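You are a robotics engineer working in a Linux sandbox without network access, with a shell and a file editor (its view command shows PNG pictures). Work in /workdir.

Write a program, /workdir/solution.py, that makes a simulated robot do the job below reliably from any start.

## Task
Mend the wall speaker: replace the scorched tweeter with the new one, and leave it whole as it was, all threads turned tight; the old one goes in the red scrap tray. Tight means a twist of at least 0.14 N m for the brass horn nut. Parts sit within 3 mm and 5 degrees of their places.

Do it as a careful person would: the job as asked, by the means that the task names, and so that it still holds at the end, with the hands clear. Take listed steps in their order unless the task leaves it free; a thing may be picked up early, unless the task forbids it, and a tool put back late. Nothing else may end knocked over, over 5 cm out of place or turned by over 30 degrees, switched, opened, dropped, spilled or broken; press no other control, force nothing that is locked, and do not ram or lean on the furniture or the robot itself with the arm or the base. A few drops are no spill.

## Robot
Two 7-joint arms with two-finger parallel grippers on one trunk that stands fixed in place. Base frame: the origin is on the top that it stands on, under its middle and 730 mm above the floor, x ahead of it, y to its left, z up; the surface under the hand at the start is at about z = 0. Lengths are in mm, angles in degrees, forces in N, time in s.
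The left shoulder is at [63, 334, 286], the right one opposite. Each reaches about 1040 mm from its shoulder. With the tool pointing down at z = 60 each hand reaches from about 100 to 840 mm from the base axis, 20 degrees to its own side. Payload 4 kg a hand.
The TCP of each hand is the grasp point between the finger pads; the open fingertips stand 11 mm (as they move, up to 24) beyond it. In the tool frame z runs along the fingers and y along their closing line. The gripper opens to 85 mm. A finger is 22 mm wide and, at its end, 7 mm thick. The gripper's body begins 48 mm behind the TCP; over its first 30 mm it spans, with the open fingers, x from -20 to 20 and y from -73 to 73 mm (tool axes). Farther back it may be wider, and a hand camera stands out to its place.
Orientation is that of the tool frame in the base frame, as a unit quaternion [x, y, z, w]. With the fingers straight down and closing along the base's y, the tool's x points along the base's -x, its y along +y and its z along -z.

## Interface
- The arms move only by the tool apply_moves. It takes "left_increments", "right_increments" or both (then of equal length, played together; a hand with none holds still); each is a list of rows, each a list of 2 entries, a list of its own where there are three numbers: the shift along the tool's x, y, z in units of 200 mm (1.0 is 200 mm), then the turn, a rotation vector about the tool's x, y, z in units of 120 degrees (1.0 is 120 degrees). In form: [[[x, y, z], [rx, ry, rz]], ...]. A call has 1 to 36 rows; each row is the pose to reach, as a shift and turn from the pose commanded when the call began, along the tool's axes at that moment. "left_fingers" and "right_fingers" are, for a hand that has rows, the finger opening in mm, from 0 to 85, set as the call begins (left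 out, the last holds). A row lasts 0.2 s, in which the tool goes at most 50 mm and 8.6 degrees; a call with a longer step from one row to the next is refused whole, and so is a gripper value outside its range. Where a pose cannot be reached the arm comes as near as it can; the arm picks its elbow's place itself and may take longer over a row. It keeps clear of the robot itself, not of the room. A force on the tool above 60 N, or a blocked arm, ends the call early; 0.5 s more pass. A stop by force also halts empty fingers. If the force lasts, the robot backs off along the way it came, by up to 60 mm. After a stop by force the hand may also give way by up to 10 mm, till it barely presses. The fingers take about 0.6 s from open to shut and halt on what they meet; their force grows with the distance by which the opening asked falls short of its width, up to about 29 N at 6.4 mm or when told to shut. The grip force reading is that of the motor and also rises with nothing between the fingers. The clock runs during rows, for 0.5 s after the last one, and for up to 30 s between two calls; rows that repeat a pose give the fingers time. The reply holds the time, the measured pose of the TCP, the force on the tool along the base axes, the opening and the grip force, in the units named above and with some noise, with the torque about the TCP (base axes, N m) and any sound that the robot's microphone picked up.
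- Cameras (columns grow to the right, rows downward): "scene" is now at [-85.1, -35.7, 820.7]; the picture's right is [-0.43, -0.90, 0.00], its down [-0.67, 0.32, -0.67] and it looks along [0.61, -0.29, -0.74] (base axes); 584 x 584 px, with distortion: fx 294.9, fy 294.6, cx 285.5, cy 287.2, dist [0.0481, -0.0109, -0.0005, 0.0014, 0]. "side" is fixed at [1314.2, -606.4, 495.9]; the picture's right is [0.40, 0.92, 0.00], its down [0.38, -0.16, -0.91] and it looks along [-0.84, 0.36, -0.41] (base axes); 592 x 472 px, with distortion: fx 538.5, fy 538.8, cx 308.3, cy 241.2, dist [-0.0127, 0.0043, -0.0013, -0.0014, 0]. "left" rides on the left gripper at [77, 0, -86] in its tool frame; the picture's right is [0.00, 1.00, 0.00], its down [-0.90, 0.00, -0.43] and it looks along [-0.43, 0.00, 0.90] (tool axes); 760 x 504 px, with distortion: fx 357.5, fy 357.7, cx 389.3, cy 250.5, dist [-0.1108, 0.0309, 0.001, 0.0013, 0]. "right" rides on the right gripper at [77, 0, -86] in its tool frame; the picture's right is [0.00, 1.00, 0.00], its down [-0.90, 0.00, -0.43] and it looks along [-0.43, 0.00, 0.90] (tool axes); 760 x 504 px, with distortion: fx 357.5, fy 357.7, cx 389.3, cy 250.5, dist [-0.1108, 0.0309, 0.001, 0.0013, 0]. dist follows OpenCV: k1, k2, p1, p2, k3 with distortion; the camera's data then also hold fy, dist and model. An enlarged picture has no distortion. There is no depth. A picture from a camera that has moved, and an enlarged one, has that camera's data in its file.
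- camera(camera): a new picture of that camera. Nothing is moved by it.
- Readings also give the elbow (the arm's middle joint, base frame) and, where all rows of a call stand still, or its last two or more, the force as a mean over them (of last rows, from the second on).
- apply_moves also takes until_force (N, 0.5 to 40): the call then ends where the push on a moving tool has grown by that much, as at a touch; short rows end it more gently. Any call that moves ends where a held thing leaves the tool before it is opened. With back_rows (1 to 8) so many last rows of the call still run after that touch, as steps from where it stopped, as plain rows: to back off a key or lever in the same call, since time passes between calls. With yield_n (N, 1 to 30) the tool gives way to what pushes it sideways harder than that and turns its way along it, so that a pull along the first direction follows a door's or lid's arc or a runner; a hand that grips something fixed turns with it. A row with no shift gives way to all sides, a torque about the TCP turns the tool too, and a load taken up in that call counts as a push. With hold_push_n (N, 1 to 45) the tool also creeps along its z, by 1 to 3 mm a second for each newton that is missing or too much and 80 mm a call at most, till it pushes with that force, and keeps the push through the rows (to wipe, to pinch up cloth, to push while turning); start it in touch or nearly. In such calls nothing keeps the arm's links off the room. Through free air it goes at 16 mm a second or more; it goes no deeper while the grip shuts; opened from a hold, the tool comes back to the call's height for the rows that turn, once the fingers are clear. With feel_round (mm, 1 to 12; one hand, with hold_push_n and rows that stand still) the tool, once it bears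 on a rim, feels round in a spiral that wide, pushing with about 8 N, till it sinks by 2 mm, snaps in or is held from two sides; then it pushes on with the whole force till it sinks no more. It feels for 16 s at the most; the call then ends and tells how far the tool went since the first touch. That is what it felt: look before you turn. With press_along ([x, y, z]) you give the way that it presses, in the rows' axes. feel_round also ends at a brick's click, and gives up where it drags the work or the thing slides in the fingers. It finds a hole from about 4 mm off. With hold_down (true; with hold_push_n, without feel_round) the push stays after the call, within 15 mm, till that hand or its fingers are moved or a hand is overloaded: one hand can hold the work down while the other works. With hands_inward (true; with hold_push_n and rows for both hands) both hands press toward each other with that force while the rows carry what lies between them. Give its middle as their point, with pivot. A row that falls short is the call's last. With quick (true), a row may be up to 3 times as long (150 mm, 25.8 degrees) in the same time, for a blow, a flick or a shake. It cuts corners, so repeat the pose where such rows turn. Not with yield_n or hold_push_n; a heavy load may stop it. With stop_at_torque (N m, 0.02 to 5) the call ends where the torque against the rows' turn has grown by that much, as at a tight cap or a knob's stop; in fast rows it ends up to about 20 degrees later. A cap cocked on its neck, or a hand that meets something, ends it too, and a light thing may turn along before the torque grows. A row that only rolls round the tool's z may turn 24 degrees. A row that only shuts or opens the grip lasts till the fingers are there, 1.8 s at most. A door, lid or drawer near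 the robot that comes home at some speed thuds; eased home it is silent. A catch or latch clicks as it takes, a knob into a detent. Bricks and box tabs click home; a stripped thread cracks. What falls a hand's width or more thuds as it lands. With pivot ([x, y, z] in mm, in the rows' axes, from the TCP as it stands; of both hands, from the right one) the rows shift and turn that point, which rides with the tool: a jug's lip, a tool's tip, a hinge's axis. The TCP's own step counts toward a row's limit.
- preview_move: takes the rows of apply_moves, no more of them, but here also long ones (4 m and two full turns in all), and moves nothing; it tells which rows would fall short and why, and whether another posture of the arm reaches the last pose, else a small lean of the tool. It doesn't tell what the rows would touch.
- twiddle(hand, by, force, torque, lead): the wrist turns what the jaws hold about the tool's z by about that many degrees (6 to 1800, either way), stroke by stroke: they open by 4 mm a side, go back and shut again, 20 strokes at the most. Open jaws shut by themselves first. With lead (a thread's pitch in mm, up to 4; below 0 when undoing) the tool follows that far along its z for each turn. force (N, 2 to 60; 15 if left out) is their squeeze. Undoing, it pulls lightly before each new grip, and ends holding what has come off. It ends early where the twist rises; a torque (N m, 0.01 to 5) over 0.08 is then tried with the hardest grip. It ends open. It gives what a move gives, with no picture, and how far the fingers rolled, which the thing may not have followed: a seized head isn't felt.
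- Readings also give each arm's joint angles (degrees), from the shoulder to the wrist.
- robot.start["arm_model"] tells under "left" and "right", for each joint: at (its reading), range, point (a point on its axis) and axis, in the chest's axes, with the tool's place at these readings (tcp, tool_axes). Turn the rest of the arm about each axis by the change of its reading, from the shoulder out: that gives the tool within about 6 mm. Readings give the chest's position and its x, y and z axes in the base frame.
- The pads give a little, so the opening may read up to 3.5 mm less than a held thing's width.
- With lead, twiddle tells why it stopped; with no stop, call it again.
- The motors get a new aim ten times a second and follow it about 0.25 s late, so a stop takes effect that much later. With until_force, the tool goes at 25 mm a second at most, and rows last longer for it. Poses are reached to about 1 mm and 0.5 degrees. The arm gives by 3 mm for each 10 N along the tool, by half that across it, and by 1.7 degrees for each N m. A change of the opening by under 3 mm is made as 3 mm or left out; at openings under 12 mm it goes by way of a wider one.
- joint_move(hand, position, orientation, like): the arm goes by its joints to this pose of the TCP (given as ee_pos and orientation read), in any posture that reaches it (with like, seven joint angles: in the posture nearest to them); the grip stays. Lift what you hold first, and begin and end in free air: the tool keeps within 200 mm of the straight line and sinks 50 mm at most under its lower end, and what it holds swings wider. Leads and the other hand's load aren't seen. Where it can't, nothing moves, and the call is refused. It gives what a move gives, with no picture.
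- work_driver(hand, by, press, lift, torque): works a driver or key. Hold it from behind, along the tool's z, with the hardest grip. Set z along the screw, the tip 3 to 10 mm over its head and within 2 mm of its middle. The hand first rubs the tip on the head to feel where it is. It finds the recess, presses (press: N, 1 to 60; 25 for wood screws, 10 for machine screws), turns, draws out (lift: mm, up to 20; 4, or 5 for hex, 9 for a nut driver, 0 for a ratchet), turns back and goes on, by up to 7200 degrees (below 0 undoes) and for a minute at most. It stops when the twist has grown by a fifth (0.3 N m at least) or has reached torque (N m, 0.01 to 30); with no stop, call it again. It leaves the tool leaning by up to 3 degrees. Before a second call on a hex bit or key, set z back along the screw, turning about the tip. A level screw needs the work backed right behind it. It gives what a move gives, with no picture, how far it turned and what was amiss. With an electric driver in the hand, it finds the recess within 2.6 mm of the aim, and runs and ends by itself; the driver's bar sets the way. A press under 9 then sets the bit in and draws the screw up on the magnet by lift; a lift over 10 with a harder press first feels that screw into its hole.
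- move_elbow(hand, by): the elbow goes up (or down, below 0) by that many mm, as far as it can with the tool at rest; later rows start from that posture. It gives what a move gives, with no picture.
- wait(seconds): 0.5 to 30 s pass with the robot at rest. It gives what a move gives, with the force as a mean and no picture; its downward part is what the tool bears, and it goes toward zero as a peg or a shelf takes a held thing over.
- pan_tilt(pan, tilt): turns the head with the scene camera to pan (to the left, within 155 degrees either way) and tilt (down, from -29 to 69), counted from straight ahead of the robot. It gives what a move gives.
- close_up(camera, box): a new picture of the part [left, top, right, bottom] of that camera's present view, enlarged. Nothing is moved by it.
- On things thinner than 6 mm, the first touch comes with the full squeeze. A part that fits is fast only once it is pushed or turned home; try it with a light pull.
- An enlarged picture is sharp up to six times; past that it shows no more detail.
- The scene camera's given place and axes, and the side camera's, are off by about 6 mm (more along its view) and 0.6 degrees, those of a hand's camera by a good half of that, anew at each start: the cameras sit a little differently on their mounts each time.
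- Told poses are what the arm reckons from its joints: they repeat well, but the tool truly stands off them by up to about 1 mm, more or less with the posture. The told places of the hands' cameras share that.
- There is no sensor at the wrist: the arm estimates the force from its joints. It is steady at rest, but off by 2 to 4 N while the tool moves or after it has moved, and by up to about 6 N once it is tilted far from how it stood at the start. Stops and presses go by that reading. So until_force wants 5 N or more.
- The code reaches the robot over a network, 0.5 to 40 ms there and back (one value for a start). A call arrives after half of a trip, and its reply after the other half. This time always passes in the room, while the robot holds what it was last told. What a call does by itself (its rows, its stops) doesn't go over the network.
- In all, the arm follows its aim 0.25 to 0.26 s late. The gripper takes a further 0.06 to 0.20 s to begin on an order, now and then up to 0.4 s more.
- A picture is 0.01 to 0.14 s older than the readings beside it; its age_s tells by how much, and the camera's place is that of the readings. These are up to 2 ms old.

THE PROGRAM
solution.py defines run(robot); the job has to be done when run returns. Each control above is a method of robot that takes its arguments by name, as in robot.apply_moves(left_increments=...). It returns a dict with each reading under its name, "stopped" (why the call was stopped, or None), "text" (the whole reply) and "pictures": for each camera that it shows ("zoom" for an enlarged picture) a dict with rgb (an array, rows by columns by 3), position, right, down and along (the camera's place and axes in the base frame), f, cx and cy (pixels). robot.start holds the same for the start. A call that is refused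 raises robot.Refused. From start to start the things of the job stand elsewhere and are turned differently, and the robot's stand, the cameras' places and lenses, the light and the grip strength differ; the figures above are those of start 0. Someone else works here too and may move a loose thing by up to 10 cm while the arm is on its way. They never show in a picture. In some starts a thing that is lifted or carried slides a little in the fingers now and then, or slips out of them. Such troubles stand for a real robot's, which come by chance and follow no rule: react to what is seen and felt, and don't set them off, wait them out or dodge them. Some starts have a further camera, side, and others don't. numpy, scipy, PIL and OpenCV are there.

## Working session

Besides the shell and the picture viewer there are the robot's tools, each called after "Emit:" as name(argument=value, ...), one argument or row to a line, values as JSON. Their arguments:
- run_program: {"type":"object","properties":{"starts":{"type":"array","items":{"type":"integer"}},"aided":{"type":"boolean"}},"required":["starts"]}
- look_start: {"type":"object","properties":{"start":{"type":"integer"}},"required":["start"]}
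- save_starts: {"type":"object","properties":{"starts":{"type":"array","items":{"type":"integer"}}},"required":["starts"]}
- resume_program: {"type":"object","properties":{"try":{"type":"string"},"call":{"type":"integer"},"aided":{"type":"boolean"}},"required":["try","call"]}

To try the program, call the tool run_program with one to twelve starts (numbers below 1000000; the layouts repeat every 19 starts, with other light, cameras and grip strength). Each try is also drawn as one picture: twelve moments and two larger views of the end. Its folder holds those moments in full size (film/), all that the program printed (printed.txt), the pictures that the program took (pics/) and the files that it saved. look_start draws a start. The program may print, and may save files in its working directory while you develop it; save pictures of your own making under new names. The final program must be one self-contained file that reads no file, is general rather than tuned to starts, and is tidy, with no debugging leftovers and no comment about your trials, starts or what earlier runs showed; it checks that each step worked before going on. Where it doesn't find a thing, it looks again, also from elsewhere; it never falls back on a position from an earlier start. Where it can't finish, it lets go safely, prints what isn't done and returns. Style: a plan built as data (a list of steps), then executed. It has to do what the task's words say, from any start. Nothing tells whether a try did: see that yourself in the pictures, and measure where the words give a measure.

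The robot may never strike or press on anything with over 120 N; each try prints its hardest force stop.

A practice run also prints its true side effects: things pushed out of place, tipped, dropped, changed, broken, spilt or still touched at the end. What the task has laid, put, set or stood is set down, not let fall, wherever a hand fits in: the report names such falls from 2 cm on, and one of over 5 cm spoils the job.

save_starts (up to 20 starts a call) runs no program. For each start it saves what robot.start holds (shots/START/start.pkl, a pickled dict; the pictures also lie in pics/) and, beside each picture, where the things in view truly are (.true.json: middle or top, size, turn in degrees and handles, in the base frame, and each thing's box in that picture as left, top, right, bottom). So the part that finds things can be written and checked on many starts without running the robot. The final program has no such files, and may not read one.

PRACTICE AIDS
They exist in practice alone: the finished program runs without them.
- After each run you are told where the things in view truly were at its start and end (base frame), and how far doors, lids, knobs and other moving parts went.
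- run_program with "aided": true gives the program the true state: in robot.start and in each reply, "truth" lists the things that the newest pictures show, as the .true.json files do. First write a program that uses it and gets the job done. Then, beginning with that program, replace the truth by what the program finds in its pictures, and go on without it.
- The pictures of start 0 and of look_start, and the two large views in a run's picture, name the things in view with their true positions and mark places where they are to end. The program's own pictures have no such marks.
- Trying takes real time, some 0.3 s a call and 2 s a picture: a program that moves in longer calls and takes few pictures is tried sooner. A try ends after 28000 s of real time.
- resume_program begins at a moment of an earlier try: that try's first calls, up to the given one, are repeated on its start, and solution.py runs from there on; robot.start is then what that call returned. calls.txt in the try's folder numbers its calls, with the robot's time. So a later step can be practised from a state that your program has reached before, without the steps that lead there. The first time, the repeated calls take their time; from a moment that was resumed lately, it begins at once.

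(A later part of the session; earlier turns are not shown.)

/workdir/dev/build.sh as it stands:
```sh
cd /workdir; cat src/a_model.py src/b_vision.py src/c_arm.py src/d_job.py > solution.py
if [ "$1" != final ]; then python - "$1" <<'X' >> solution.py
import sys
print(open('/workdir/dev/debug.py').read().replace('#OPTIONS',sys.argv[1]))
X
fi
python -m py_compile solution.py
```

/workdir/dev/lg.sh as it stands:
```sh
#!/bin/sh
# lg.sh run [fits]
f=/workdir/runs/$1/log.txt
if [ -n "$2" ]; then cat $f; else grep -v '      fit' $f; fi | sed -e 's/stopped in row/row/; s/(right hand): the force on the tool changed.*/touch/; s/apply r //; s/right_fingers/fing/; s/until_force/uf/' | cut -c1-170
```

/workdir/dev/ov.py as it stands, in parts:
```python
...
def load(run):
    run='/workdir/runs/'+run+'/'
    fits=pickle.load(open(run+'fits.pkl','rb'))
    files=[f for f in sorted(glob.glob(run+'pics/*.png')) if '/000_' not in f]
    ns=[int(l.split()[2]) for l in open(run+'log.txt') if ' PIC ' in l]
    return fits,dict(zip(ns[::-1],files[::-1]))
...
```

```bash
cd /workdir; cat src/d_job.py
```

```text
# ------------------------------------------------------------------------------------------ job

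THREAD_PITCH = 1.0
THREAD_LENGTH = 6.5
TWIST = 0.25
# Room under a carried part, in case it slides in the fingers.
SLACK = 10
# Where to aim beside the measured place when a part does not go in at once.
OFFSETS = [(0, 0), (0, 0)] + [(r * math.cos(a), r * math.sin(a))
                              for r, a0 in ((1.2, 0), (2.2, np.pi / 4))
                              for a in a0 + np.pi / 2 * np.array([1, 3, 0, 2])]
# Places in the speaker's frame from which the hand camera covers the bench.
OUTLOOKS = [(x, y, 0) for y in (-70, 60) for x in (180, -50, -260)]

# `hold` is the tool's pose in the part's frame, `opening` that of the fingers as they come.
Grasp = namedtuple("Grasp", "pinch hold opening")


def fits_round(shape, grasp):
    """Whether the hand stays clear of the shape till its pads meet it."""
    hands = (hand_shape(opening).points for opening in (grasp.opening, grasp.pinch.width + 4))
    return all(Body(shape, np.eye(4)).distance(carried(grasp.hold, hand)).min() > 0.5 for hand in hands)


class Clues:
    """What a pair of pictures tells about a lost part."""

    def __init__(self, job, name, shots):
        job.review(shots)
        self.job, self.name, self.shots, self.shape = job, name, shots, PARTS[name].shape
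        self.others = job.backdrop(job.parts[name])
        self.charts = [oddness(shot, self.shape, self.others) for shot in shots]

    def sightings(self, around, reach, border):
        """Fits to the odd things about a place: first to those within this border round the mat."""
        ground = self.job.mat.open_ground(around, reach)
        near = self.job.mat.inside(ground) > -border
        for points in (ground[near], ground[~near]):
            yield from sightings(self.shots, self.charts, self.shape, self.others, points)

    def standing_out(self, found):
        return np.mean([read(carried(found.pose, self.shape.points)) for read in self.charts])

    def possible(self, found, leeway):
        """Whether the part would rest on something there, and not fill the place of another thing."""
        job, mat, points = self.job, self.job.mat, carried(found.pose, self.shape.points)
        known = [part for part in job.parts.values() if part in self.others]
        if (any((part.distance(points) < 2.5).mean() > 0.75 for part in known)
                or (mat.read(mat.to_strange, points) < 0).mean() > 0.5):
            return False
        above = points[:, 2] - MAT_LEVEL * (mat.inside(points) > 0)
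        sunk = (above < -leeway) & (abs(mat.inside(points)) > 10)
        return not sunk.any() and min(above.min(), job.gaps(points).min()) < 8 + leeway

    def phantom(self, found):
        """Whether it is sunk into something, away from its seat, and does not stand out."""
        job, body = self.job, Body(self.shape, found.pose)
        in_hole = gap_to(HOLE, carried(inv(job.speaker.pose), body.points)) < 0
        return (job.gaps(body.points[~in_hole]).min(initial=0) < -2.5 and self.standing_out(found) < 0.35
                and not body.is_at(job.seat(self.name), 9, 15))

    def likeliest(self, fits, leeway):
        """The best fit at each distinct place, best first."""
        chosen = []
        for found in sorted(fits, key=lambda found: -found.seen * found.support * (0.5 + self.standing_out(found))):
            near = any(Body(self.shape, found.pose).is_at(other.pose, self.shape.width, 181) for other in chosen)
            if found.support > 0.35 and not near and self.possible(found, leeway):
                chosen.append(found)
        return chosen

    def leads(self, place):
        """What may be the part: the clear sightings first, then the doubtful ones."""
        seated = [fit(self.shots, Body(self.shape, self.job.seat(self.name) @ shift(z=height)), self.others, ANY_WAY)
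                  for height in (0, PARTS[self.name].entry)]
        doubtful = []
        for fits in chain([seated], self.sightings(place, 260, 0)):
            for found in self.likeliest(fits, 10):
                if sure(found, self.shape) and (fits is seated or self.standing_out(found) > 0.15):
                    yield found
                elif fits is not seated:
                    doubtful.append(found)
        yield from self.likeliest(doubtful, 10)[:3]

    def confirm(self, lead):
        """The part's fit where a lead points, if it is truly there. One that is deep in shadow
        will do if it stands out and bears out a clear sighting."""
        glimpse = Body(self.shape, lead.pose)
        fits = next(self.sightings(glimpse.middle, self.shape.radius + 20, np.inf), [])
        for found in self.likeliest([*fits, fit(self.shots, glimpse, self.others, ANY_WAY)], 4):
            borne_out = lead.support > 0.6 and glimpse.is_at(found.pose, 5, 10) and self.standing_out(found) > 0.35
            if (sure(found, self.shape) or borne_out) and not self.phantom(found):
                return found
        return None


class Job:
    """What is known of the bench, and the steps of the repair."""

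    def __init__(self, robot, middle):
        self.middle = middle
        hands = ("right", "left") if middle[1] < 0 else ("left", "right")
        self.arm, self.idle_arm = (Arm(robot, hand) for hand in hands)
        self.speaker, self.tray, self.mat = Body(SPEAKER), Body(TRAY), None
        self.parts = {name: Body(part.shape) for name, part in PARTS.items()}
        self.fitted = set(PARTS) - {"new tweeter"}
        self.held = self.pinch = self.grip = self.grip_as_seen = self.offsets = None

    # What is where

    @property
    def yaw(self):
        """The tool's heading at the speaker: across it, the way that suits the wrist."""
        bearing = self.arm.bearing(self.speaker.pose[:3, 3])
        return bearing + wrapped(heading(self.speaker.pose[:3, 1]) - bearing, 180)

    def seat(self, name):
        return pose(carried(self.speaker.pose, PARTS[name].seat), (0, 0, self.yaw + 90))

    def over_seat(self, name, within):
        """Whether a part is in its seat or on its way in, this near to the seat's axis."""
        error = (self.parts[name].pose - self.seat(name))[:3, 3]
        return norm(error[:2]) < within and -5 < error[2] < PARTS[name].entry + within

    def move_speaker(self, place):
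        self.speaker.pose = place
        for name in self.fitted:
            self.parts[name].pose = self.seat(name)

    def bodies(self, *without):
        """All that has a known place, but for these bodies."""
        if self.held:
            self.parts[self.held].pose = self.arm.pose @ self.grip
        return [body for body in (self.speaker, self.tray, *self.parts.values())
                if body.pose is not None and body not in without]

    def backdrop(self, body):
        return self.bodies(body) + (self.mat.clutter if self.mat else [])

    def gaps(self, points, *without):
        """How far each point stays from all that stands on the bench but these bodies."""
        things = self.bodies(*without) + [self.mat] * bool(self.mat)
        return np.min([np.full(len(points), np.inf)] + [thing.distance(points) for thing in things], axis=0)

    def room_for_hand(self, tool, opening, body):
        """How clear the hand stays as it comes to a body at this pose or leaves it."""
        way = [tool @ shift(z=-back) for back in (0, 25, 50, 110)] + [shift(z=40) @ tool]
        if not all(map(self.arm.reaches, way)):
            return -np.inf
        hand = hand_shape(opening).points
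        room = self.gaps(carried(tool, hand), body).min()
        if room > 0:
            room = min(room, self.gaps(np.vstack([carried(step, hand) for step in way[1:]]), body).min())
        return room

    def room_to_close(self, tool, grasp, body):
        """Whether the shutting fingers meet nothing but this body."""
        openings = range(round(grasp.pinch.width), grasp.opening, 6)
        return all(self.gaps(carried(tool, hand_shape(opening).points), body).min() > 0 for opening in openings)

    # Moving about

    def travel(self, goal, opening=None):
        """Go up, across and down to a pose, no higher than hand and load need to stay clear.
        Wide turns and those that would swing the elbow out are made by the joints, higher up."""
        arm, load = self.arm, self.parts.get(self.held)
        points, overhang = hand_shape(max(arm.opening, opening or 0)).points, 0
        if load:
            cargo = carried(self.grip, load.shape.points)
            overhang = round(norm(cargo, axis=1).max())
            points = np.vstack([points, cargo, cargo - SLACK * arm.aim[2, :3]])

        def clear(start, end):
            count = 3 + int(norm((end - start)[:3, 3]) / 12 + norm(turn_of(inv(start) @ end)) / 8)
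            clouds = (carried(between(start, end, share), points) for share in np.linspace(0, 1, count))
            return all(cloud[:, 2].min() > MAT_LEVEL and self.gaps(cloud, load).min() > 10 for cloud in clouds)

        turn = norm(turn_of(inv(arm.aim) @ goal))
        askew = abs(arm.sway(goal) - arm.sway(arm.aim)) > 38
        by_joints = askew or (turn > 100 if load else turn > 70 or abs(arm.read("joint angles")[2]) > 35)
        for level in range(210 + overhang if by_joints else 0 if load else 120, 420, 10):
            start, end = arm.lifted(arm.aim, level), arm.lifted(goal, level)
            if clear(start, end):
                break
        stride = 20 if load else 35
        if start[2, 3] > arm.aim[2, 3]:
            arm.go(start, stride=stride, rest=1)
        if by_joints:
            arm.swing(end)
        elif end[2, 3] > goal[2, 3]:
            arm.go(end, stride=stride, rest=1)
        arm.go(goal, stride=stride, rest=2, opening=opening)

    def look_down_on(self, point, back, at=None):
        """A picture of a place from this far, with the tool as upright as the reach allows."""
        bearing = self.arm.bearing(point)
        yaw = bearing if self.speaker.pose is None else self.yaw
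        hand, load = hand_shape(85).points, self.parts.get(self.held)
        for more, tilt in product((0, 60, 120), (0, *range(5, 61, 5), -15, -30)):
            view = aimed(point, bearing if tilt else yaw, tilt, back + more)
            if self.arm.reaches(view) and self.gaps(carried(view, hand), load).min() > 20:
                with suppress(self.arm.robot.Refused):
                    self.travel(view, None if load else 85)
                break
        return self.arm.look(at)

    def look_from_both_sides(self, point, back, at=None):
        aside = 70 * spin(z=self.yaw)[:3, 1]
        return [self.look_down_on(point + side * aside, back, at) for side in SIDES]

    # Seeing things

    def see_speaker(self, shot):
        """Measure the speaker anew; tells how far it was from where it was thought to be."""
        before = self.speaker.pose
        found = fit([shot], self.speaker, self.bodies(self.speaker), ON_MAT)
        if not sure(found, SPEAKER) or found.support < 0.75:
            found = self.find_speaker(shot)
            if not found:
                raise Trouble("the speaker is not in sight")
            found = fit([shot], Body(SPEAKER, shift(z=MAT_LEVEL - found.pose[2, 3]) @ found.pose),
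                        [], ON_MAT)
        self.move_speaker(found.pose)
        return norm((found.pose - before)[:3, 3])

    def find_speaker(self, shot):
        fits = []
        for guess in candidates(shot, SPEAKER, MAT_LEVEL, []):
            stack = [Body(PARTS[name].shape, guess @ shift(*PARTS[name].seat)) for name in self.fitted]
            fits.append(fit([shot], Body(SPEAKER, guess), stack, (30, 30, 15, 0, 0, 15)))
        return best_of(found for found in fits if sure(found, SPEAKER) and found.support > 0.8)

    def see_again(self, body, shot):
        """Measure a loose body anew, and tell how far it is seen to have moved; where its edges are
        faint, its colours have to vouch for it. If it is gone from its place, look for it standing
        elsewhere in the picture, and failing that forget its place."""
        before, others = body.middle, self.bodies(body)
        if find_edges(shot, body, others, 1).telling.sum() < 1.5 * body.shape.telltale:
            return 0
        found = fit([shot], body, others, ON_MAT)
        if sure(found, body.shape):
            body.pose = found.pose
            return norm(body.middle - before)
        faint = not body.upright or found.support > 0.3 and body.is_at(found.pose, 2, 3)
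        if faint and oddness(shot, body.shape, self.backdrop(body))(body.points).mean() > 0.3:
            return 0
        body.lose()
        self.find_standing(body, [shot])
        return np.inf

    def find_standing(self, body, shots):
        """Look for a body upright on the mat, in one picture after another."""
        others = self.bodies(body)
        for shot in shots:
            fits = [fit([shot], Body(body.shape, guess), others, ON_MAT)
                    for guess in candidates(shot, body.shape, MAT_LEVEL, others)]
            found = best_of(found for found in fits if sure(found, body.shape))
            if found:
                body.pose = found.pose
                return True
        return False

    def look_about_for(self, body, name):
        views = (self.look_down_on(place, 320) for place in carried(self.speaker.pose, OUTLOOKS))
        if not self.find_standing(body, views):
            raise Trouble(f"the {name} is not to be seen")

    def review(self, shots, *without):
        """Measure anew the loose things that show in these pictures, but for these bodies; tells
        how far one is seen to have moved at the most."""
        farthest = 0
        for body in self.bodies(self.speaker, *map(self.parts.get, [self.held, *self.fitted]), *without):
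            views, others = [shot for shot in shots if shot.shows_whole(body)], self.backdrop(body)
            if not views:
                continue
            found = fit(views, body, others, ON_MAT, (4, 2, 2))
            if found.support < 0.75:
                guesses = candidates(views[0], body.shape, MAT_LEVEL, others) if body.upright else []
                moved = best_of(fit(views, Body(body.shape, guess), others, ON_MAT)
                                for guess in (body.pose, *guesses))
                found = moved if moved.support > found.support + 0.15 else found
            if sure(found, body.shape):
                before, body.pose = body.middle, found.pose
                farthest = max(farthest, norm(body.middle - before))
        return farthest

    def search(self, name):
        """Find a part that may lie anywhere and any way up, beginning where it last was."""
        body = self.parts[name]
        for place in (body.last * (1, 1, 0), *carried(self.speaker.pose, OUTLOOKS)):
            for lead in Clues(self, name, self.look_from_both_sides(place, 250)).leads(place):
                glimpse = Body(body.shape, lead.pose)
                close = self.look_from_both_sides(glimpse.middle, 110 + body.shape.radius, glimpse.points)
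< truncated lines 293-532 >
...the mat, with room for the hand now and when it comes again, and out of the
        hand's way to the other parts. `gently` rules out wide turns and leaning to the side."""
        shape, upright = body.shape, rest is body.shape.rests[0]
        column, now = shape.column(rest), poised @ inv(self.grip)
        hands = [Body(hand_shape(round(other.shape.width + 14)), self.plain_grasp(other))
                 for other in self.bodies(body, self.speaker, self.tray)]

        def rooms(base):
            space = carried(base, column)
            yield self.mat.inside(space).min()
            yield self.gaps(space, body).min()
            yield min(hand.distance(carried(base @ rest, shape.points)).min() for hand in hands)
            if upright and sequels:
                yield self.room_for_hand(self.plain_grasp(Body(shape, base)), round(shape.width + 14), body)
            yield self.room_for_hand(base @ now, round(self.pinch.width + 14), body)
            if sequels and not upright:
                yield max(self.room_for_hand(base @ tool, opening, body) for tool, opening in sequels)

        usual = upright and shape.period and self.pinch is shape.pinches[0] and self.lean() < 20
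        turns = [turn for turn in ((0,) if usual else sorted(range(-180, 180, 30), key=abs))
                 if not gently or norm(turn_of(inv(self.arm.pose) @ spin(z=self.yaw + 90 + turn) @ now)) < 95]
        places = level_grid(self.speaker.pose[:3, 3], 400, 7 if upright else 20, MAT_LEVEL).reshape(-1, 3)
        places = places[norm((places - self.arm.shoulder)[:, :2], axis=1) < self.arm.reach]
        places = places[self.mat.inside(places) > (40 if upright else 60)]
        places = places[self.gaps(places, body) > min(shape.width / 2 + 10, 29)]
        places = places[np.argsort(norm(places - body.pose[:3, 3], axis=1))]
        places, enough = (places[::-1], 8) if shape.radius > 50 else (places, 14)
        best, most = None, 2
        for place in places:
            for turn in turns:
                base, room, passed = pose(place, (0, 0, self.yaw + 90 + turn)), enough, 0
                if gently and abs(self.arm.sway(base @ now)) > 20:
                    continue
                for passed, gap in enumerate(rooms(base)):
                    room = min(room, gap)
                    if room <= most:
                        break
                else:
                    best, most = base @ poised, room
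                if most == enough:
                    return best
                if upright and not shape.period and passed < 4:
                    break
        return best

    def let_go(self):
        """Open the fingers if they press on something, and draw the hand back."""
        arm = self.arm
        self.bodies()
        self.held, arm.load = None, 0
        if arm.read("gripper_force") > 3:
            arm.fingers(arm.opening + 14)
        arm.go(arm.aim @ shift(z=-30), stride=8)
        arm.go(arm.aim @ shift(z=-45), rest=2)

    def put(self, spot):
        """Set the held part down at a pose, and look how it has come to lie."""
        arm, name = self.arm, self.held
        body = self.parts[name]
        self.travel(shift(z=SLACK + 12) @ spot @ inv(self.grip))
        if self.check_grip():
            arm.go(shift(z=SLACK + 5) @ spot @ inv(self.grip), stride=10)
        if not arm.feel_to(shift(z=-15) @ spot @ inv(self.grip)):
            raise Trouble(f"the {name} meets nothing to rest on")
        self.let_go()
        body.pose = spot
        if not body.upright or self.see_again(body, arm.look()) > 15:
            body.lose()
            self.search(name)

    def set_down(self):
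        """Put the held part on a free spot, after a look whether that is still free."""
        body, spot = self.parts[self.held], self.free_spot(self.held)
        tool = spot @ inv(self.grip)
        self.travel(shift(z=SLACK + 50) @ tool)
        if self.review([self.arm.look()]) > 12 and (
                self.gaps(carried(spot, body.shape.points), body).min() < 5
                or self.room_for_hand(tool, round(self.pinch.width + 14), body) < 5):
            spot = self.free_spot(self.held)
        self.put(spot)

    def insert(self, name, depth_left):
        """Lower the held part into its seat, till it is at most this far above it."""
        arm, entry = self.arm, PARTS[name].entry

        def tool(height, offset):
            return self.seat(name) @ shift(*offset, height) @ inv(self.grip)

        def gap():
            return (arm.pose @ self.grip - self.seat(name))[2, 3]

        self.travel(tool(entry + SLACK + 12, (0, 0)))
        for offset in OFFSETS:
            self.see_speaker(arm.look())
            if not self.check_grip() or not self.goes_in(name, 12):
                raise Trouble(f"the {name} has turned in the fingers")
            arm.centre(tool(entry + 5, offset))
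            arm.feel_to(tool(-4, offset))
            if gap() > depth_left + 3:
                self.check_grip()
            if gap() < depth_left + 3:
                return
            arm.go(shift(z=entry + 8 - gap()) @ arm.aim, stride=5, rest=2)
        raise Trouble(f"the {name} does not go in")

    def lean(self):
        """How far the held part is from upright when the tool is."""
        return angle_between(self.grip[:3, 2], -UP)

    def goes_in(self, name, leeway):
        """Whether the hand can bring the held part into its seat: upright, give or take
        `leeway`, or at a slant that the part allows and that leaves the hand room."""
        part, tool = PARTS[name], self.seat(name) @ shift(z=3) @ inv(self.grip)
        if self.pinch is not part.shape.pinches[0]:
            return False
        if self.lean() < leeway:
            return abs((self.grip @ self.pinch.frame)[0, 3]) < leeway / 2
        return (self.lean() < part.slant
                and self.room_for_hand(tool, round(self.pinch.width + 14), self.parts[name]) > 0)

    def check_seated(self, name):
        """Look from above whether a part sits in its seat; if in doubt, look from both sides."""
        body = self.parts[name]
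        self.fitted.add(name)
        self.travel(aimed(self.seat(name)[:3, 3], self.yaw, 0, body.shape.grip + 25 + body.shape.width))
        shot = self.arm.look()
        self.see_speaker(shot)
        found = fit([shot], body, self.bodies(body), (3, 0.3, 10, 10, 10, 5), axes=body.pose)
        if not sure(found, body.shape) or not body.is_at(found.pose, 2.5, 5):
            self.forget(name)
            self.search(name)
            if name not in self.fitted:
                raise Trouble(f"the {name} does not sit right")

    def forget(self, name):
        self.fitted.discard(name)
        self.parts[name].lose()

    # The steps

    def clear_the_way(self):
        """Raise the working hand, gently at first, and put the idle one off to its own side."""
        arm, idle = self.arm, self.idle_arm
        arm.move(shift(z=45) @ arm.aim, stride=4, yield_n=3)
        arm.move(shift(z=max(0, 410 - arm.pose[2, 3])) @ arm.pose)
        aside = idle.shoulder + (370, 0, 80)
        idle.move(frame(aside, idle.aim[:3, :3]), until_force=15)

    def survey(self):
        """Find the speaker, learn from it how the camera sits, and chart what stands about."""
        arm = self.arm
        for body in self.bodies():
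            body.lose()
        outward = pose(self.middle, (0, 0, arm.bearing(self.middle)))
        for x, y in ((100, 0), (220, 0), (100, 170), (100, -170), (-80, 0)):
            first = self.look_down_on(carried(outward, (x, y, 0)), 380)
            found = self.find_speaker(first)
            if found:
                break
        else:
            raise Trouble("the speaker is not to be seen")
        self.move_speaker(shift(z=MAT_LEVEL - found.pose[2, 3]) @ found.pose)
        corners = carried(found.pose, [(x, y, 60) for x in (-183, -55, 47) for y in (-72, 72)])
        pixels = first.pixels(corners)
        columns, rows = pixels[first.shows(pixels)].round().astype(int).T
        arm.balance = first.balance * balance_for(first.rgb[rows, columns])

        shots = []
        for x, back, turn in ((-20, 280, 0), (20, 200, 65), (-50, 200, -90), (0, 200, -180), (-20, 200, 0)):
            sense = math.copysign(1, wrapped(self.yaw - arm.bearing(found.pose[:3, 3])))
            self.travel(aimed(carried(self.speaker.pose, (x, 0, 0)), self.yaw + sense * turn, 0, back))
            shots.append(arm.look())
        found = fit(shots, self.speaker, self.bodies(self.speaker), ON_MAT, (20, 14, 8, 5, 3, 2, 2),
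                    mount_freedom=(10, 10, 10, 2, 2, 2))
        if found.support < 0.85:
            raise Trouble("the views of the speaker do not agree")
        arm.mount = first.mount = found.mount
        self.move_speaker(found.pose)

        for body, name in ((self.tray, "scrap tray"), (self.parts["new tweeter"], "new tweeter")):
            if not self.find_standing(body, [*shots, first]):
                self.look_about_for(body, name)
        shots.append(self.look_down_on(self.tray.middle, 220))
        self.find_standing(self.tray, shots[-1:])
        self.mat = Mat([*shots, first], found.pose[:3, 3], self.bodies())

    def lay_aside(self, name):
        self.take(name)
        self.set_down()

    def stand_up(self, name):
        """Stand a part on a free spot; one that has fallen over takes several moves."""
        for _ in range(5):
            self.lay_aside(name)
            if self.parts[name].upright:
                return
        raise Trouble(f"the {name} does not come to stand")

    def take_to_fit(self, name):
        """Take a part, and take it anew if it cannot be fitted as it sits in the fingers."""
        self.take(name)
        if not self.goes_in(name, 8):
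            self.stand_up(name)
            self.take(name)

    def in_tray(self, name):
        body = self.parts[name]
        if body.pose is None or self.tray.pose is None:
            return False
        local = carried(inv(self.tray.pose), body.points)
        return (abs(local[:, :2]) < TRAY.half[:2]).all() and local[:, 2].min() < TRAY_FLOOR + 4

    def scrap(self, name):
        """Lay a part in the middle of the tray, whichever way up keeps the hand most upright."""
        def spot():
            rest = min(self.parts[name].shape.rests, key=lambda rest: (rest @ inv(self.grip))[2, 2])
            turn = self.yaw - heading((rest @ inv(self.grip))[:3, 0])
            return pose(carried(self.tray.pose, (0, 0, TRAY_FLOOR)), (0, 0, turn)) @ rest

        try:
            self.take(name)
        except Trouble:
            if self.held or not self.in_tray(name):
                raise
            return
        for _ in range(4):
            if self.tray.pose is None:
                self.look_about_for(self.tray, "scrap tray")
            self.travel(shift(z=90) @ spot() @ inv(self.grip))
            if self.see_again(self.tray, self.arm.look()) < 4:
                self.put(spot())
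                break
        if self.held or not self.in_tray(name):
            raise Trouble(f"the {name} is not in the scrap tray")

    def fit_part(self, name):
        """Seat a part; slanted fingers meet the speaker just before it is home."""
        self.take_to_fit(name)
        self.insert(name, 4 if self.lean() > 8 else 0)
        if name != "guard":
            self.arm.press(7)
        elif not any("snap" in self.arm.press(depth) for depth in (13, 17, 21, 25)):
            raise Trouble("the guard does not snap home")
        self.let_go()
        self.check_seated(name)

    def screw_on(self, name):
        arm = self.arm
        self.take_to_fit(name)
        self.insert(name, THREAD_LENGTH)
        self.held, arm.load = None, 0
        self.fitted.add(name)
        for _ in range(8):
            stopped = arm.twiddle(720, THREAD_PITCH, torque=TWIST) or ""
            if "torque asked for" in stopped and abs(arm.reply["fingers rolled"]) < 30:
                break
            height = max(arm.pose[2, 3] - self.seat(name)[2, 3] - 1.5, NUT.grip)
            arm.go(aimed(carried(self.seat(name), (0, 0, height)), heading(arm.pose[:3, 0])), rest=2)
        else:
            raise Trouble(f"the {name} does not get tight")
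        arm.go(arm.aim @ shift(z=-30), stride=8)
        self.check_seated(name)

    def withdraw(self):
        self.travel(aimed(self.speaker.pose[:3, 3], self.yaw, 0, 280), 85)

    # When a step has gone wrong

    def still_holds(self):
        self.arm.load = 0
        self.arm.call("wait", seconds=1)
        self.bodies()
        return self.held and self.arm.opening > 4

    def recover(self, name=None):
        """Empty the hand, so that a step can begin again, and take nothing for granted about the
        part that was in it, or else about that of the step."""
        name = self.held or name
        if self.still_holds() and not self.over_seat(name, 4):
            self.arm.load = self.arm.opening
            self.set_down()
        elif name:
            self.let_go()
            self.forget(name)
            self.see_speaker(self.look_down_on(self.speaker.pose[:3, 3], 280))

    def give_up(self):
        """Set down what the hand holds, right where it is, and take the hand away."""
        if self.still_holds():
            self.arm.feel_to(shift(z=-self.arm.aim[2, 3]) @ self.arm.aim)
        self.let_go()
        self.arm.move(shift(z=max(0, 280 - self.arm.aim[2, 3])) @ self.arm.aim)


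PLAN = [
    (Job.clear_the_way,),
    (Job.survey,),
    (Job.lay_aside, "guard"),
    (Job.lay_aside, "first nut"),
    (Job.lay_aside, "second nut"),
    (Job.lay_aside, "horn plate"),
    (Job.lay_aside, "spacer ring"),
    (Job.scrap, "old tweeter"),
    (Job.fit_part, "new tweeter"),
    (Job.fit_part, "spacer ring"),
    (Job.fit_part, "horn plate"),
    (Job.screw_on, "first nut"),
    (Job.screw_on, "second nut"),
    (Job.fit_part, "guard"),
    (Job.withdraw,),
]
ATTEMPTS = 5


def describe(step):
    return " ".join([step[0].__name__.replace("_", " "), *step[1:]])


def carry_out(job, step, robot):
    """Try a step till it has worked; tells whether it has."""
    action, *names = step
    for attempt in range(ATTEMPTS):
        try:
            if attempt:
                job.recover(*names)
            action(job, *names)
            return True
        except (Trouble, robot.Refused) as trouble:
            print(f"{describe(step)}: {trouble}")
    return False


def run(robot):
    middle = find_mat(robot)
    if middle is None:
        print("Not done: the work mat is not to be seen")
        return
    job = Job(robot, middle)
    for index, step in enumerate(PLAN):
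        if not carry_out(job, step, robot):
            print("Not done:", "; ".join(map(describe, PLAN[index:])))
            with suppress(Trouble, robot.Refused):
                job.give_up()
            return
    print("The speaker is mended.")
```

```bash
cd /workdir; sed -n 286,535p src/d_job.py; ls runs/055_start433 | grep state; cat dev/debug.py
```

```text
    def search(self, name):
        """Find a part that may lie anywhere and any way up, beginning where it last was."""
        body = self.parts[name]
        for place in (body.last * (1, 1, 0), *carried(self.speaker.pose, OUTLOOKS)):
            for lead in Clues(self, name, self.look_from_both_sides(place, 250)).leads(place):
                glimpse = Body(body.shape, lead.pose)
                close = self.look_from_both_sides(glimpse.middle, 110 + body.shape.radius, glimpse.points)
                found = Clues(self, name, close).confirm(lead)
                if found:
                    return self.settle_at(name, found.pose, close)
        raise Trouble(f"the {name} is not to be seen")

    def settle_at(self, name, place, shots):
        """Note where a part was found, exactly so if that is its seat or upright on the mat."""
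        body = self.parts[name]
        body.pose = place @ RING.rests[3] if body.shape is RING and place[2, 2] < 0 else place
        if body.is_at(self.seat(name), 2.5, 4):
            self.fitted.add(name)
            body.pose = self.seat(name)
        elif body.upright and abs(body.pose[2, 3] - MAT_LEVEL) < 3:
            body.pose = pose((*body.middle[:2], MAT_LEVEL), (0, 0, heading(body.pose[:3, 0])))
            body.pose = fit(shots, body, self.backdrop(body), ON_MAT).pose

    def fit_in_fingers(self, shot, grip):
        """The held part's pose in the tool frame, or None; it may have slid and swung. Seen face
        on, a small swing cannot be measured and is taken to be none."""
        body = self.parts[self.held]
        others, pivot, fits = self.backdrop(body), shift(z=10), []
        for swing, slide in product((0, 12, -12, 30, -30), (0, 7, 14)):
            guess = Body(body.shape, shift(z=-slide) @ shot.tool @ pivot @ spin(y=swing) @ inv(pivot) @ grip)
            found = fit([shot], guess, others, IN_FINGERS, (14, 9, 5, 3, 2, 2), shot.tool)
            if sure(found, body.shape) and guess.is_at(found.pose, 12, 15):
                fits.append(found)
                if found.support > 0.8 or swing == slide == 0 and guess.is_at(found.pose, 1, 4):
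                    break
        if not fits:
            return None
        seen = inv(shot.tool) @ best_of(fits).pose
        face_on = angle_between(grip[:3, 2], unit((shot.mount - grip)[:3, 3])) < 22
        if face_on and angle_between(seen[:3, 2], grip[:3, 2]) < 12:
            return shift(*(seen - grip)[:3] @ (0, 0, body.shape.face, 1)) @ grip
        return seen

    def offsets_in_fingers(self, shot):
        body = self.parts[self.held]
        return edge_offsets(shot, Body(body.shape, shot.tool @ self.grip_as_seen), self.backdrop(body))

    def check_grip(self):
        """See whether the held part has slid in the fingers, and allow for it. False if it has,
        and cannot be made out."""
        shot = self.arm.look(carried(self.arm.pose @ self.grip, self.parts[self.held].shape.points))
        unmoved = abs(self.offsets_in_fingers(shot) - self.offsets) < 0.7
        if unmoved.sum() <= 0.3 * np.isfinite(self.offsets).sum():
            seen = self.fit_in_fingers(shot, self.grip_as_seen)
            if seen is None:
                return False
            self.grip, self.grip_as_seen = self.grip @ inv(self.grip_as_seen) @ seen, seen
            self.offsets = self.offsets_in_fingers(shot)
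        return True

    # Taking and putting

    def plain_grasp(self, body):
        """The upright tool round a standing body, as near its heading at the speaker as may be."""
        turn = wrapped(heading(body.pose[:3, 0]) - 90 - self.yaw, 180) if body.shape.period else 0
        return aimed(carried(body.pose, (0, 0, body.shape.grip)), self.yaw + turn)

    def ways_to_grasp(self, body, liked):
        """The ways to take a loose body, cheapest first: the cost, the body's pose among its like
        ones, and the grasp. Cheap ones let the body be put down upright, or at least on its side
        (scrap any way up), with the tool little tilted and near the heading `liked`."""
        shape, level = body.shape, body.points[:, 2].min() + 1.5
        tolls = (0, 0, 0, 0) if shape is PARTS["old tweeter"].shape else (0, 25, 25, 50)
        start = 0
        if not shape.period:
            axis = body.pose[:3, 2]
            across = np.cross(axis, UP) if abs(axis[2]) < 0.97 else spin(z=liked)[:3, 1]
            start = heading(across @ body.pose[:3, :3])
        poses = [body.pose @ spin(z=start + turn) for turn in range(0, 360, shape.period or 15)]
        ways = []
        for pinch in shape.pinches:
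            for hold in (holding(pinch, yaw, tilt) for tilt in pinch.tilts for yaw in pinch.yaws):
                puts = [toll + 0.12 * angle_between(-(rest @ hold)[:3, 2], UP)
                        for toll, rest in zip(tolls, shape.rests) if handy(rest @ hold)]
                for place, aside in product(poses if puts else (), (0, 6, -6, 9, -9)):
                    if handy(place @ hold):
                        tool = raised(place @ hold @ shift(x=aside), pinch.width, level)
                        cost = (min(puts) + 0.1 * angle_between(-tool[:3, 2], UP) + 10 * abs(tool[2, 1])
                                + 0.03 * abs(wrapped(heading(tool[:3, 0]) - liked))
                                + 6 * (pinch is not shape.pinches[0]) + abs(aside))
                        ways += [(cost + 0.2 * (24 - spare), place,
                                  Grasp(pinch, inv(place) @ tool, round(pinch.width + spare)))
                                 for spare in (24, 12, 7)]
        return sorted(ways, key=lambda way: way[0])

    def best_grasp(self, name):
        """The grasp with the most room for its cost; None if the hand cannot get at the part."""
        body = self.parts[name]
        shape = body.shape
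        if name in self.fitted:
            return Grasp(shape.pinches[0], holding(shape.pinches[0], -90, 0), round(shape.width + 15))
        best, most = (body.pose, None), -np.inf
        for cost, place, grasp in self.ways_to_grasp(body, self.yaw):
            if 14 - cost < most:
                break
            tool = place @ grasp.hold
            room = min(14, self.room_for_hand(tool, grasp.opening, body))
            if (room > 0.5 and room - cost > most and fits_round(body.shape, grasp)
                    and self.room_to_close(tool, grasp, body)):
                best, most = (place, grasp), room - cost
        body.pose, grasp = best
        return grasp

    def in_the_way(self, name, grasp):
        """A loose part that lies over this one or leaves the hand little room, and can be taken."""
        body = self.parts[name]
        above = np.vstack([body.points + z * UP for z in range(0, 90, 3)])
        needs = [(above, 45)]
        if grasp:
            needs = [(above, -1.5), (carried(body.pose @ grasp.hold, hand_shape(grasp.opening).points), 3)]
        for other in sorted(set(PARTS) - self.fitted - {name, "old tweeter"}):
            if any(self.parts[other].distance(space).min() < gap for space, gap in needs) and self.best_grasp(other):
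                return other
        return None

    def get_round(self, name, make_way):
        """Bring the open fingers round a part; with `make_way`, what hinders that is laid aside."""
        for _ in range(5):
            for lost in [other for other, part in self.parts.items() if part.pose is None]:
                self.search(lost)
            grasp = self.best_grasp(name)
            other = make_way and self.in_the_way(name, grasp)
            if other:
                self.take(other, make_way=False)
                self.set_down()
            elif not grasp:
                raise Trouble(f"the hand cannot get at the {name}")
            elif self.approach(name, grasp):
                return grasp
        raise Trouble(f"the hand does not get round the {name}")

    def approach(self, name, grasp):
        """Go to a grasp, looking on the way. False if the part or a neighbour has moved, or if
        the hand meets something."""
        arm, body = self.arm, self.parts[name]

        def moved(shot):
            return self.see_speaker(shot) if name in self.fitted else self.see_again(body, shot)

        def tool(back):
            return body.pose @ grasp.hold @ shift(z=-back)

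        self.travel(tool(100), grasp.opening)
        shot, blocked = arm.look(), False
        if max(0 if name in self.fitted else self.review([shot], body), moved(shot)) > 12:
            return False
        arm.go(tool(32), rest=2)
        if moved(arm.look()) <= 3:
            arm.centre(tool(30))
            blocked = arm.feel_to(tool(0), 6)
            if not blocked and moved(arm.look()) <= 2:
                return True
        arm.go(arm.aim @ shift(z=-40), stride=10)
        if blocked:
            self.review(self.look_from_both_sides(body.middle * (1, 1, 0), 250))
        return False

    def close_on(self, name, pinch):
        """Shut the fingers on a part that still rests, and measure how it sits in them."""
        arm, body = self.arm, self.parts[name]
        arm.fingers(0)
        if not -5 < arm.read("opening") - pinch.width < 1.5:
            raise Trouble(f"the fingers have missed the {name}")
        arm.load = arm.read("opening")
        grip = inv(arm.pose) @ body.pose
        self.held, self.pinch, self.grip = name, pinch, shift(y=-(grip @ pinch.frame)[1, 3]) @ grip
        self.fitted.discard(name)
        others = self.backdrop(body)
        shot = arm.look(body.points)
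        found = fit([shot], body, others, (3, 3, 0, 0, 0, 1), (8, 5, 3, 2, 2))
        if sure(found, body.shape):
            self.grip = inv(shot.tool) @ found.pose
        seen = self.fit_in_fingers(shot, self.grip)
        agrees = seen is not None and Body(body.shape, seen).is_at(self.grip, 5, 8)
        self.grip_as_seen = seen if agrees else self.grip
        self.offsets = self.offsets_in_fingers(shot)

    def take(self, name, make_way=True):
        if self.held == name:
            return
        arm, body = self.arm, self.parts[name]
        grasp = self.get_round(name, make_way)
        lift = PARTS[name].entry + 8 if self.over_seat(name, 30) else 12
        threaded = body.shape is NUT and body.upright and self.over_seat(name, 3)
        if threaded:
            self.unscrew(name)
            body.pose = pose(arm.pose[:3, 3] - NUT.grip * UP, (0, 0, heading(arm.pose[:3, 0]) + 90))
        self.close_on(name, grasp.pinch)
        if arm.feel_to(shift(z=lift) @ arm.aim, 25):
            raise Trouble(f"the {name} does not come away")
        if threaded:
            arm.go(aimed(arm.aim[:3, 3], self.yaw))

    def unscrew(self, name):
        for _ in range(8):
            if "come off" in (self.arm.twiddle(-740, -THREAD_PITCH) or "") or self.pulls_off(name):
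                return
        raise Trouble(f"the {name} does not come off")

    def pulls_off(self, name):
        """Undo a nut a little more and pull on it, if it has risen to the end of its thread."""
        arm = self.arm
        start = aimed(arm.pose[:3, 3], self.yaw)
        if start[2, 3] < self.seat(name)[2, 3] + NUT.grip + THREAD_LENGTH / 3:
            return False
        arm.go(start, rest=2)
        arm.fingers(0)
        arm.go(shift(z=0.5) @ start @ spin(z=-50))
        if not arm.feel_to(shift(z=7) @ arm.aim, 8):
            return True
        arm.fingers(NUT.width + 10)
        arm.go(start, rest=2)
        return False

    def free_spot(self, name):
        """A pose on the mat for the held part, as near to upright as the grip allows; if it will
        not stand yet, one from which it is well turned further. Where the hand has no room to
        tilt all the way, the part is set on its edge a little short of its rest."""
        body = self.parts[name]
        for rest, short in product(body.shape.rests, (0, 12)):
            poised = body.shape.grounded(rest @ inv(self.grip) @ spin(y=-short) @ self.grip)
            tool = poised @ inv(self.grip)
            if not handy(tool) or lowest_tip(tool, self.pinch.width) < -4 or short and tool[2, 0] < 0.4:
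                continue
            sequels = [next((place @ grasp.hold, grasp.opening)
                            for _, place, grasp in self.ways_to_grasp(Body(body.shape, rest), yaw)
                            if fits_round(body.shape, grasp))
                       for yaw in heading(tool[:3, 0]) + np.array([45, 225])]
            for wanted, gently in ((sequels, True), (sequels, False), ([], False)):
                spot = self.spot_for(body, rest, poised, wanted, gently)
                if spot is not None:
                    return spot
        raise Trouble(f"there is no room for the {name}")

    def spot_for(self, body, rest, poised, sequels, gently):
        """Where to put the held body in this rest: a big one far out and a small one close by,
        well inside the mat, with room for the hand now and when it comes again, and out of the
        hand's way to the other parts. `gently` rules out wide turns and leaning to the side."""
        shape, upright = body.shape, rest is body.shape.rests[0]
        column, now = shape.column(rest), poised @ inv(self.grip)
state_02_c22.pkl
state_03_c45.pkl
state_04_c87.pkl
state_05_c128.pkl
state_06_c152.pkl
state_07_c176.pkl
state_08_c201.pkl
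state_09_c232.pkl
state_10_c256.pkl
state_11_c279.pkl
state_12_c310.pkl
state_13_c345.pkl
state_14_c369.pkl


# ======== development wrapper
import time, pickle, traceback
np.set_printoptions(suppress=True,precision=2,linewidth=200)
_log=open('log.txt','w'); _st={'pic':0,'call':0,'job':None,'fits':[]}
def _w(*a): print(*a,file=_log,flush=True)
def _S(T):
    j=_st['job']; B=j.speaker.pose if j and j.speaker.pose is not None else np.eye(4)
    B=B.copy(); B[2,3]=0; P=inv(B)@T
    return '[%.1f %.1f %.1f y%.1f t%.1f %.1f]'%(*P[:3,3],heading(P[:3,0]),*np.degrees(np.arcsin(P[2,:2].clip(-1,1))))
_call=Arm.call
def _callw(self,control,goal=None,**k):
    try: return _call(self,control,goal,**k)
    except self.robot.Refused as e: _w('  REFUSED',control,e); _st['call']-=1; raise
    finally:
        _st['call']+=1; r=self.reply
        if control=='twiddle' and not _st.get('tw'): _st['tw']=1; _w(list(r))
        ex={a:b for a,b in k.items() if 'incr' not in a and a not in('hand','position','orientation','like')}
        extra=' '.join(l for l in r['text'].split('\n') if not l.startswith(('left','right','chest','head','time','stopped','picture')))
        _w(f"  c{_st['call']} t{r['time']:.0f}",control[:5],self.hand[0],_S(self.pose),'o%.1f'%self.read('opening'),'F',self.read('contact_force'),'q3 %d q5 %d q7 %d'%tuple(self.read('joint angles')[2::2]),ex or '',('STOP '+r['stopped'][:90]) if r['stopped'] else '',extra)
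Arm.call=_callw
_look=Arm.look
def _lookw(self,at=None):
    s=_look(self,at); _st['pic']+=1; _st['call']+=1; s.n=_st['pic']; _w(f"  c{_st['call']} PIC {s.n} zoom {s.zoom:.1f}"); return s
Arm.look=_lookw
_fit=fit
def _name(shape):
    return next((n for n,p in PARTS.items() if p.shape is shape),'speaker' if shape is SPEAKER else 'tray' if shape is TRAY else '?')
def fit(shots,body,others,freedom,*a,**k):
    f=_fit(shots,body,others,freedom,*a,**k); d=inv(body.pose)@f.pose
    _w('      fit',_name(body.shape),'p%d'%getattr(shots[0],'n',0),_S(f.pose),'d',d[:3,3],turn_of(d),'sup %.2f'%f.support,f.seen,'free',''.join('1' if x else '0' for x in freedom))
    _st['fits'].append(dict(pic=getattr(shots[0],'n',0),name=_name(body.shape),guess=body.pose,pose=f.pose,freedom=freedom,axes=k.get('axes',a[1] if len(a)>1 else np.eye(4)),mount=shots[0].mount,balance=shots[0].balance,opening=_st['job'].arm.read('opening'),others=[(_name(o.shape),o.pose) for o in others if _name(o.shape)!='?'],support=f.support))
    return f
def _wrap(n):
    f=getattr(Job,n)
    def g(self,*a,**k):
        _st['job']=self; _w('>',n,*[x for x in a if isinstance(x,str)])
        t0=time.process_time(); was={k:b.middle for k,b in [*self.parts.items(),('tray',self.tray)] if b.pose is not None} if n=='review' else 0
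        if n=='search': _save(self,_st['i'],'srch')
        try: r=f(self,*a,**k)
        except Exception as e: _w('! ',n,repr(e)); raise
        if n in('check_grip','close_on'): _w('     grip',self.grip[:3,3],'lean %.1f'%self.lean(),'seen',self.grip_as_seen[:3,3])
        if n=='review' and r>2: _w('      REVIEW %.1f'%r,[(k,_S(b.pose)) for k,b in [*self.parts.items(),('tray',self.tray)] if b.pose is not None and k in was and norm(b.middle-was[k])>2 and k!=self.held])
        if n=='in_the_way' and r: _w('## IN THE WAY',r)
        if n=='best_grasp' and r: _w('      pinch',[p is r.pinch for p in self.parts[a[0]].shape.pinches].index(True),_S(self.parts[a[0]].pose@r.hold),r.opening,'cpu %.1f'%(time.process_time()-t0))
        if n=='search': b=self.parts[a[0]]; _w('      found',_S(frame(b.middle,b.pose[:3,:3])),'tilt %.0f low %.1f'%(angle_between(b.pose[:3,2],UP),b.points[:,2].min()),'cpu %.1f'%(time.process_time()-t0))
        if n=='free_spot': _w('     ',_S(r),'tool',_S(r@inv(self.grip)),'cpu %.1f'%(time.process_time()-t0))
        if n=='survey': _w('     mount',(self.arm.mount-NOMINAL_MOUNT)[:3,3],'balance',self.arm.balance,'speaker',self.speaker.pose[:3,3],'bias',self.arm.bias)
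        return r
    g.__name__=n; setattr(Job,n,g); return f,g
_m=dict(_wrap(n) for n in ('clear_the_way','survey','lay_aside','stand_up','scrap','fit_part','screw_on','withdraw','recover','approach','close_on','check_grip','best_grasp','free_spot','put','insert','let_go','check_seated','search','review','in_the_way'))
def _save(job,i,tag='state'):
    d=dict(last={n:b.last for n,b in job.parts.items()},pinch=[p is job.pinch for p in job.parts[job.held].shape.pinches].index(True) if job.held else 0,i=i,call=_st['call'],pic=_st['pic'],speaker=job.speaker.pose,tray=job.tray.pose,parts={n:b.pose for n,b in job.parts.items()},mat=None if job.mat is None else {**job.mat.__dict__,'clutter':[(b.shape.solids[0].half,b.pose) for b in job.mat.clutter]},
      rest={k:v for k,v in job.__dict__.items() if k not in('arm','idle_arm','pinch','speaker','tray','parts','mat')},
      arm={k:v for k,v in job.arm.__dict__.items() if k not in('robot','whole_view','reply')},view=job.arm.whole_view and {k:v for k,v in job.arm.whole_view.__dict__.items() if k!='hand'},reply={k:v for k,v in job.arm.reply.items() if k!='pictures'})
    pickle.dump(d,open(tag+'_%02d_c%d.pkl'%(i,_st['call']),'wb'))
def _restore(self,robot,middle):
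    d=pickle.load(open(RESUME,'rb')); self.__dict__.update(d['rest']); _st.update(call=d['call'],pic=d['pic'],job=self)
    self.arm=Arm.__new__(Arm); self.arm.__dict__.update(d['arm']); self.arm.robot=robot; self.arm.senses=np.ones(7); self.arm.reach=self.arm.links[:2].sum()-22; self.arm.reply=robot.start if FRESH else d['reply']; self.arm.aim=self.arm.pose if FRESH else self.arm.aim
    self.pinch=None; self.arm.whole_view=Shot.__new__(Shot); self.arm.whole_view.__dict__.update(d['view'])
    self.speaker,self.tray=Body(SPEAKER,d['speaker']),Body(TRAY,d['tray']); self.parts={n:Body(PARTS[n].shape,p) for n,p in d['parts'].items()}
    for n,p in d.get('last',{}).items(): self.parts[n].last=p
    if self.held: sh=self.parts[self.held].shape; self.pinch=sh.pinches[d.get('pinch',0)]
    self.mat=Mat.__new__(Mat); self.mat.middle=d['speaker'][:3,3]; self.mat.__dict__.update(d['mat']); self.mat.clutter=[Body(Shape([block(VAGUE,h[0],h[1],(-1,0),NO_EDGES)]),p) for h,p in self.mat.clutter]
    for b in self.mat.clutter:
        h=b.shape.half; away=heading((b.pose-self.speaker.pose)[:3,3])-90; yaw=away+wrapped(heading(b.pose[:3,0])+90*(h[1]>h[0])-away,180)
        b.shape=Shape([block(VAGUE,h[:2].max(),h[:2].min(),(-1,0),NO_EDGES)]); b.pose=pose(b.pose[:3,3],(0,0,yaw))
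_rec=Job.recover
def _recw(job,*a):
    if job.mat: _save(job,_st['i'],'rec')
    return _rec(job,*a)
Job.recover=_recw
def _step(i,f):
    def g(job,*a):
        _st['i']=i
        if _st.pop('rec',0): _rec(job,*a)
        if i>1: _save(job,i)
        _w('=== step',i,'call',_st['call']); return f(job,*a)
    g.__name__=f.__name__; return g
PLAN[:]=[(_step(i,_m.get(s[0],s[0])),*s[1:]) for i,s in enumerate(PLAN)]
_follow=Arm.follow
def _followw(self,path,**k):
    j=_st['job']
    if DROP and j and j.held and self.load and 'until_force' not in k and len(path)>3 and len(path)!=9 and _st.get('drops',0)<MAXDROP and _st['i'] in DROPSTEPS and _st.get('dropped')!=_st['i']:
        if 'rng' not in _st: _st['rng']=np.random.default_rng(int(self.robot.start['pictures']['scene']['rgb'].sum())+SEED)
        if _st['rng'].random()<DROP*min(len(path),16):
            n=int(_st['rng'].integers(1,len(path)-1)); _follow(self,path[:n],**k); self.load=0; _st['drops']=_st.get('drops',0)+1; _st['dropped']=_st['i']
            _w('## PRACTICE DROP',j.held,_S(self.pose@j.grip)); print('practice drop',j.held,_S(self.pose@j.grip))
            _follow(self,path[n:n+2],right_fingers=self.opening+8.); self.fingers(0)
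            raise Trouble('practice drop')
    return _follow(self,path,**k)
Arm.follow=_followw
FRESH=0; DROP=0; MAXDROP=3; SEED=0; DROPSTEPS=range(20)
RESUME=None
STEPS=None
#OPTIONS
if RESUME:
    find_mat=lambda robot:0; _st['rec']='/rec_' in RESUME
    Job.__init__=_restore; PLAN[:]=PLAN[pickle.load(open(RESUME,'rb'))['i']:]
if STEPS: PLAN[:]=PLAN[:STEPS]
_run=run
def run(robot):
    t=time.time()
    try: _run(robot)
    except BaseException: print(traceback.format_exc()[-1500:])
    pickle.dump(_st['fits'],open('fits.pkl','wb')); print('real s',int(time.time()-t))
```

```bash
cd /workdir; sed -n 238,256p runs/054_start433/calls.txt | cut -c1-200; sh dev/lg.sh 055_start433 | grep -n -E '=== step (8|9)' ; grep -n -A14 '=== step 9' runs/055_start433/log.txt | cut -c1-200; sh dev/build.sh "RESUME='/workdir/runs/055_start433/state_09_c232.pkl'; FRESH=1"; python - <<'X'
import pickle,numpy as np
np.set_printoptions(suppress=True,precision=1)
d=pickle.load(open('/workdir/runs/055_start433/state_09_c232.pkl','rb'))
for n,p in d['parts'].items(): print(n,p[:3,3])
X
```

```text
238 762.6 s close_up
239 763.5 s apply_moves
240 765.8 s apply_moves
241 766.9 s apply_moves
242 768.4 s apply_moves
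243 769.8 s apply_moves
244 771.1 s apply_moves
245 771.1 s camera
246 773.4 s apply_moves
247 775.3 s apply_moves
248 775.3 s camera
249 776.9 s apply_moves
250 776.9 s camera
251 779.2 s apply_moves
252 780.3 s apply_moves
253 782.4 s apply_moves
254 783.8 s apply_moves
255 785.1 s apply_moves
256 786.1 s apply_moves
295:=== step 8 call 201
340:=== step 9 call 232
405:=== step 9 call 232
406-> fit_part spacer ring
407-> best_grasp spacer ring
408-      pinch 0 [78.6 -118.4 31.0 y-75.0 t-0.0 0.0] 76 cpu 0.2
409-> in_the_way spacer ring
410-> approach spacer ring
411-  c233 t741 apply r [78.9 -118.3 130.8 y-75.3 t-0.1 0.1] o76.3 F [-1.0, -0.5, -2.3] q3 -4 q5 3 q7 51 {'right_fingers': 76.0}  
412-  c234 PIC 57 zoom 1.0
413-> review
414-      fit first nut p57 [-1.3 -117.5 10.0 y0.0 t-0.0 0.0] d [-0.55  0.42  0.  ] [0. 0. 0.] sup 0.99 105 free 110001
415-      fit first nut p57 [118.4 50.5 10.0 y0.0 t-0.0 -0.0] d [-0.23  0.8   0.  ] [-0.  0. -0.] sup 1.00 117 free 110001
416-      fit horn plate p57 [196.6 -110.0 10.0 y-0.4 t0.0 -0.0] d [-0.15  0.54  0.  ] [ 0.    0.   -0.02] sup 0.87 185 free 110001
417-      fit spacer ring p57 [78.4 -118.1 10.0 y15.0 t0.0 0.0] d [-0.1   0.35  0.  ] [ 0.  0. -0.] sup 0.98 140 free 110001
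418-  c235 t743 apply r [78.3 -117.8 62.7 y-75.3 t-0.1 0.1] o76.3 F [-2.3, 0.5, 0.0] q3 -4 q5 4 q7 51   
419-  c236 PIC 58 zoom 1.0
guard [ 469.2 -118.9   10. ]
first nut [ 698.4 -322.3   10. ]
second nut [ 495.7 -357.5   10. ]
horn plate [ 552.9 -188.6   10. ]
spacer ring [ 642.4 -266.2   10. ]
old tweeter [ 406.4 -271.5   14. ]
new tweeter [ 615.  -405.6   54. ]
```

Emit:
resume_program(
  try="054_start433",
  call=245,
)

```text
start 433: the program ran to its end; ended at 1470 s after 213 calls; force stops 0; side effects: none; picture: runs/056_start433/film.png
truly, at the start (base frame, mm): new tweeter middle [874.0, -676.0, 29.0], turned -164.0 degrees; tweeter spacer ring middle [615.0, -406.0, 88.0], turned 135.0 degrees; horn plate middle [615.0, -406.0, 90.0], turned 135.0 degrees; brass horn nut middle [649.0, -372.0, 110.0], turned 135.0 degrees; brass horn nut middle [581.0, -440.0, 110.0], turned 135.0 degrees; tweeter guard middle [615.0, -406.0, 98.0], turned 135.0 degrees; scorched tweeter middle [615.0, -406.0, 73.0], turned 135.0 degrees; horn scrap top [408.0, -271.0, 14.0], turned 135.0 degrees; speaker leaflet middle [466.0, -595.0, 173.0], turned 135.0 degrees; repair work board middle [581.0, -479.0, 20.0], turned 135.0 degrees; red scrap tray middle [408.0, -271.0, 25.0], turned 135.0 degrees; wall speaker middle [663.0, -454.0, 61.0], turned 135.0 degrees
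truly, at the end (base frame, mm): new tweeter middle [614.0, -407.0, 73.0], turned -103.0 degrees; tweeter spacer ring middle [615.0, -406.0, 88.0], turned 53.0 degrees; horn plate middle [614.0, -406.0, 90.0], turned -45.0 degrees; brass horn nut middle [648.0, -372.0, 110.0], turned 66.0 degrees; brass horn nut middle [580.0, -440.0, 110.0], turned 170.0 degrees; tweeter guard middle [614.0, -406.0, 98.0], turned 135.0 degrees; scorched tweeter middle [410.0, -269.0, 33.0], turned 135.0 degrees; horn scrap top [408.0, -271.0, 14.0], turned 135.0 degrees; wall speaker middle [662.0, -454.0, 61.0], turned 135.0 degrees; speaker leaflet middle [466.0, -595.0, 173.0], turned 135.0 degrees; repair work board middle [581.0, -479.0, 20.0], turned 135.0 degrees; red scrap tray middle [408.0, -271.0, 25.0], turned 135.0 degrees; clip microphone box middle [444.0, 484.0, 16.0], turned 49.0 degrees; direct box middle [373.0, 540.0, 18.0], turned 42.0 degrees
screw on second nut: the part has slipped from the fingers
The speaker is mended.
real s 493
```

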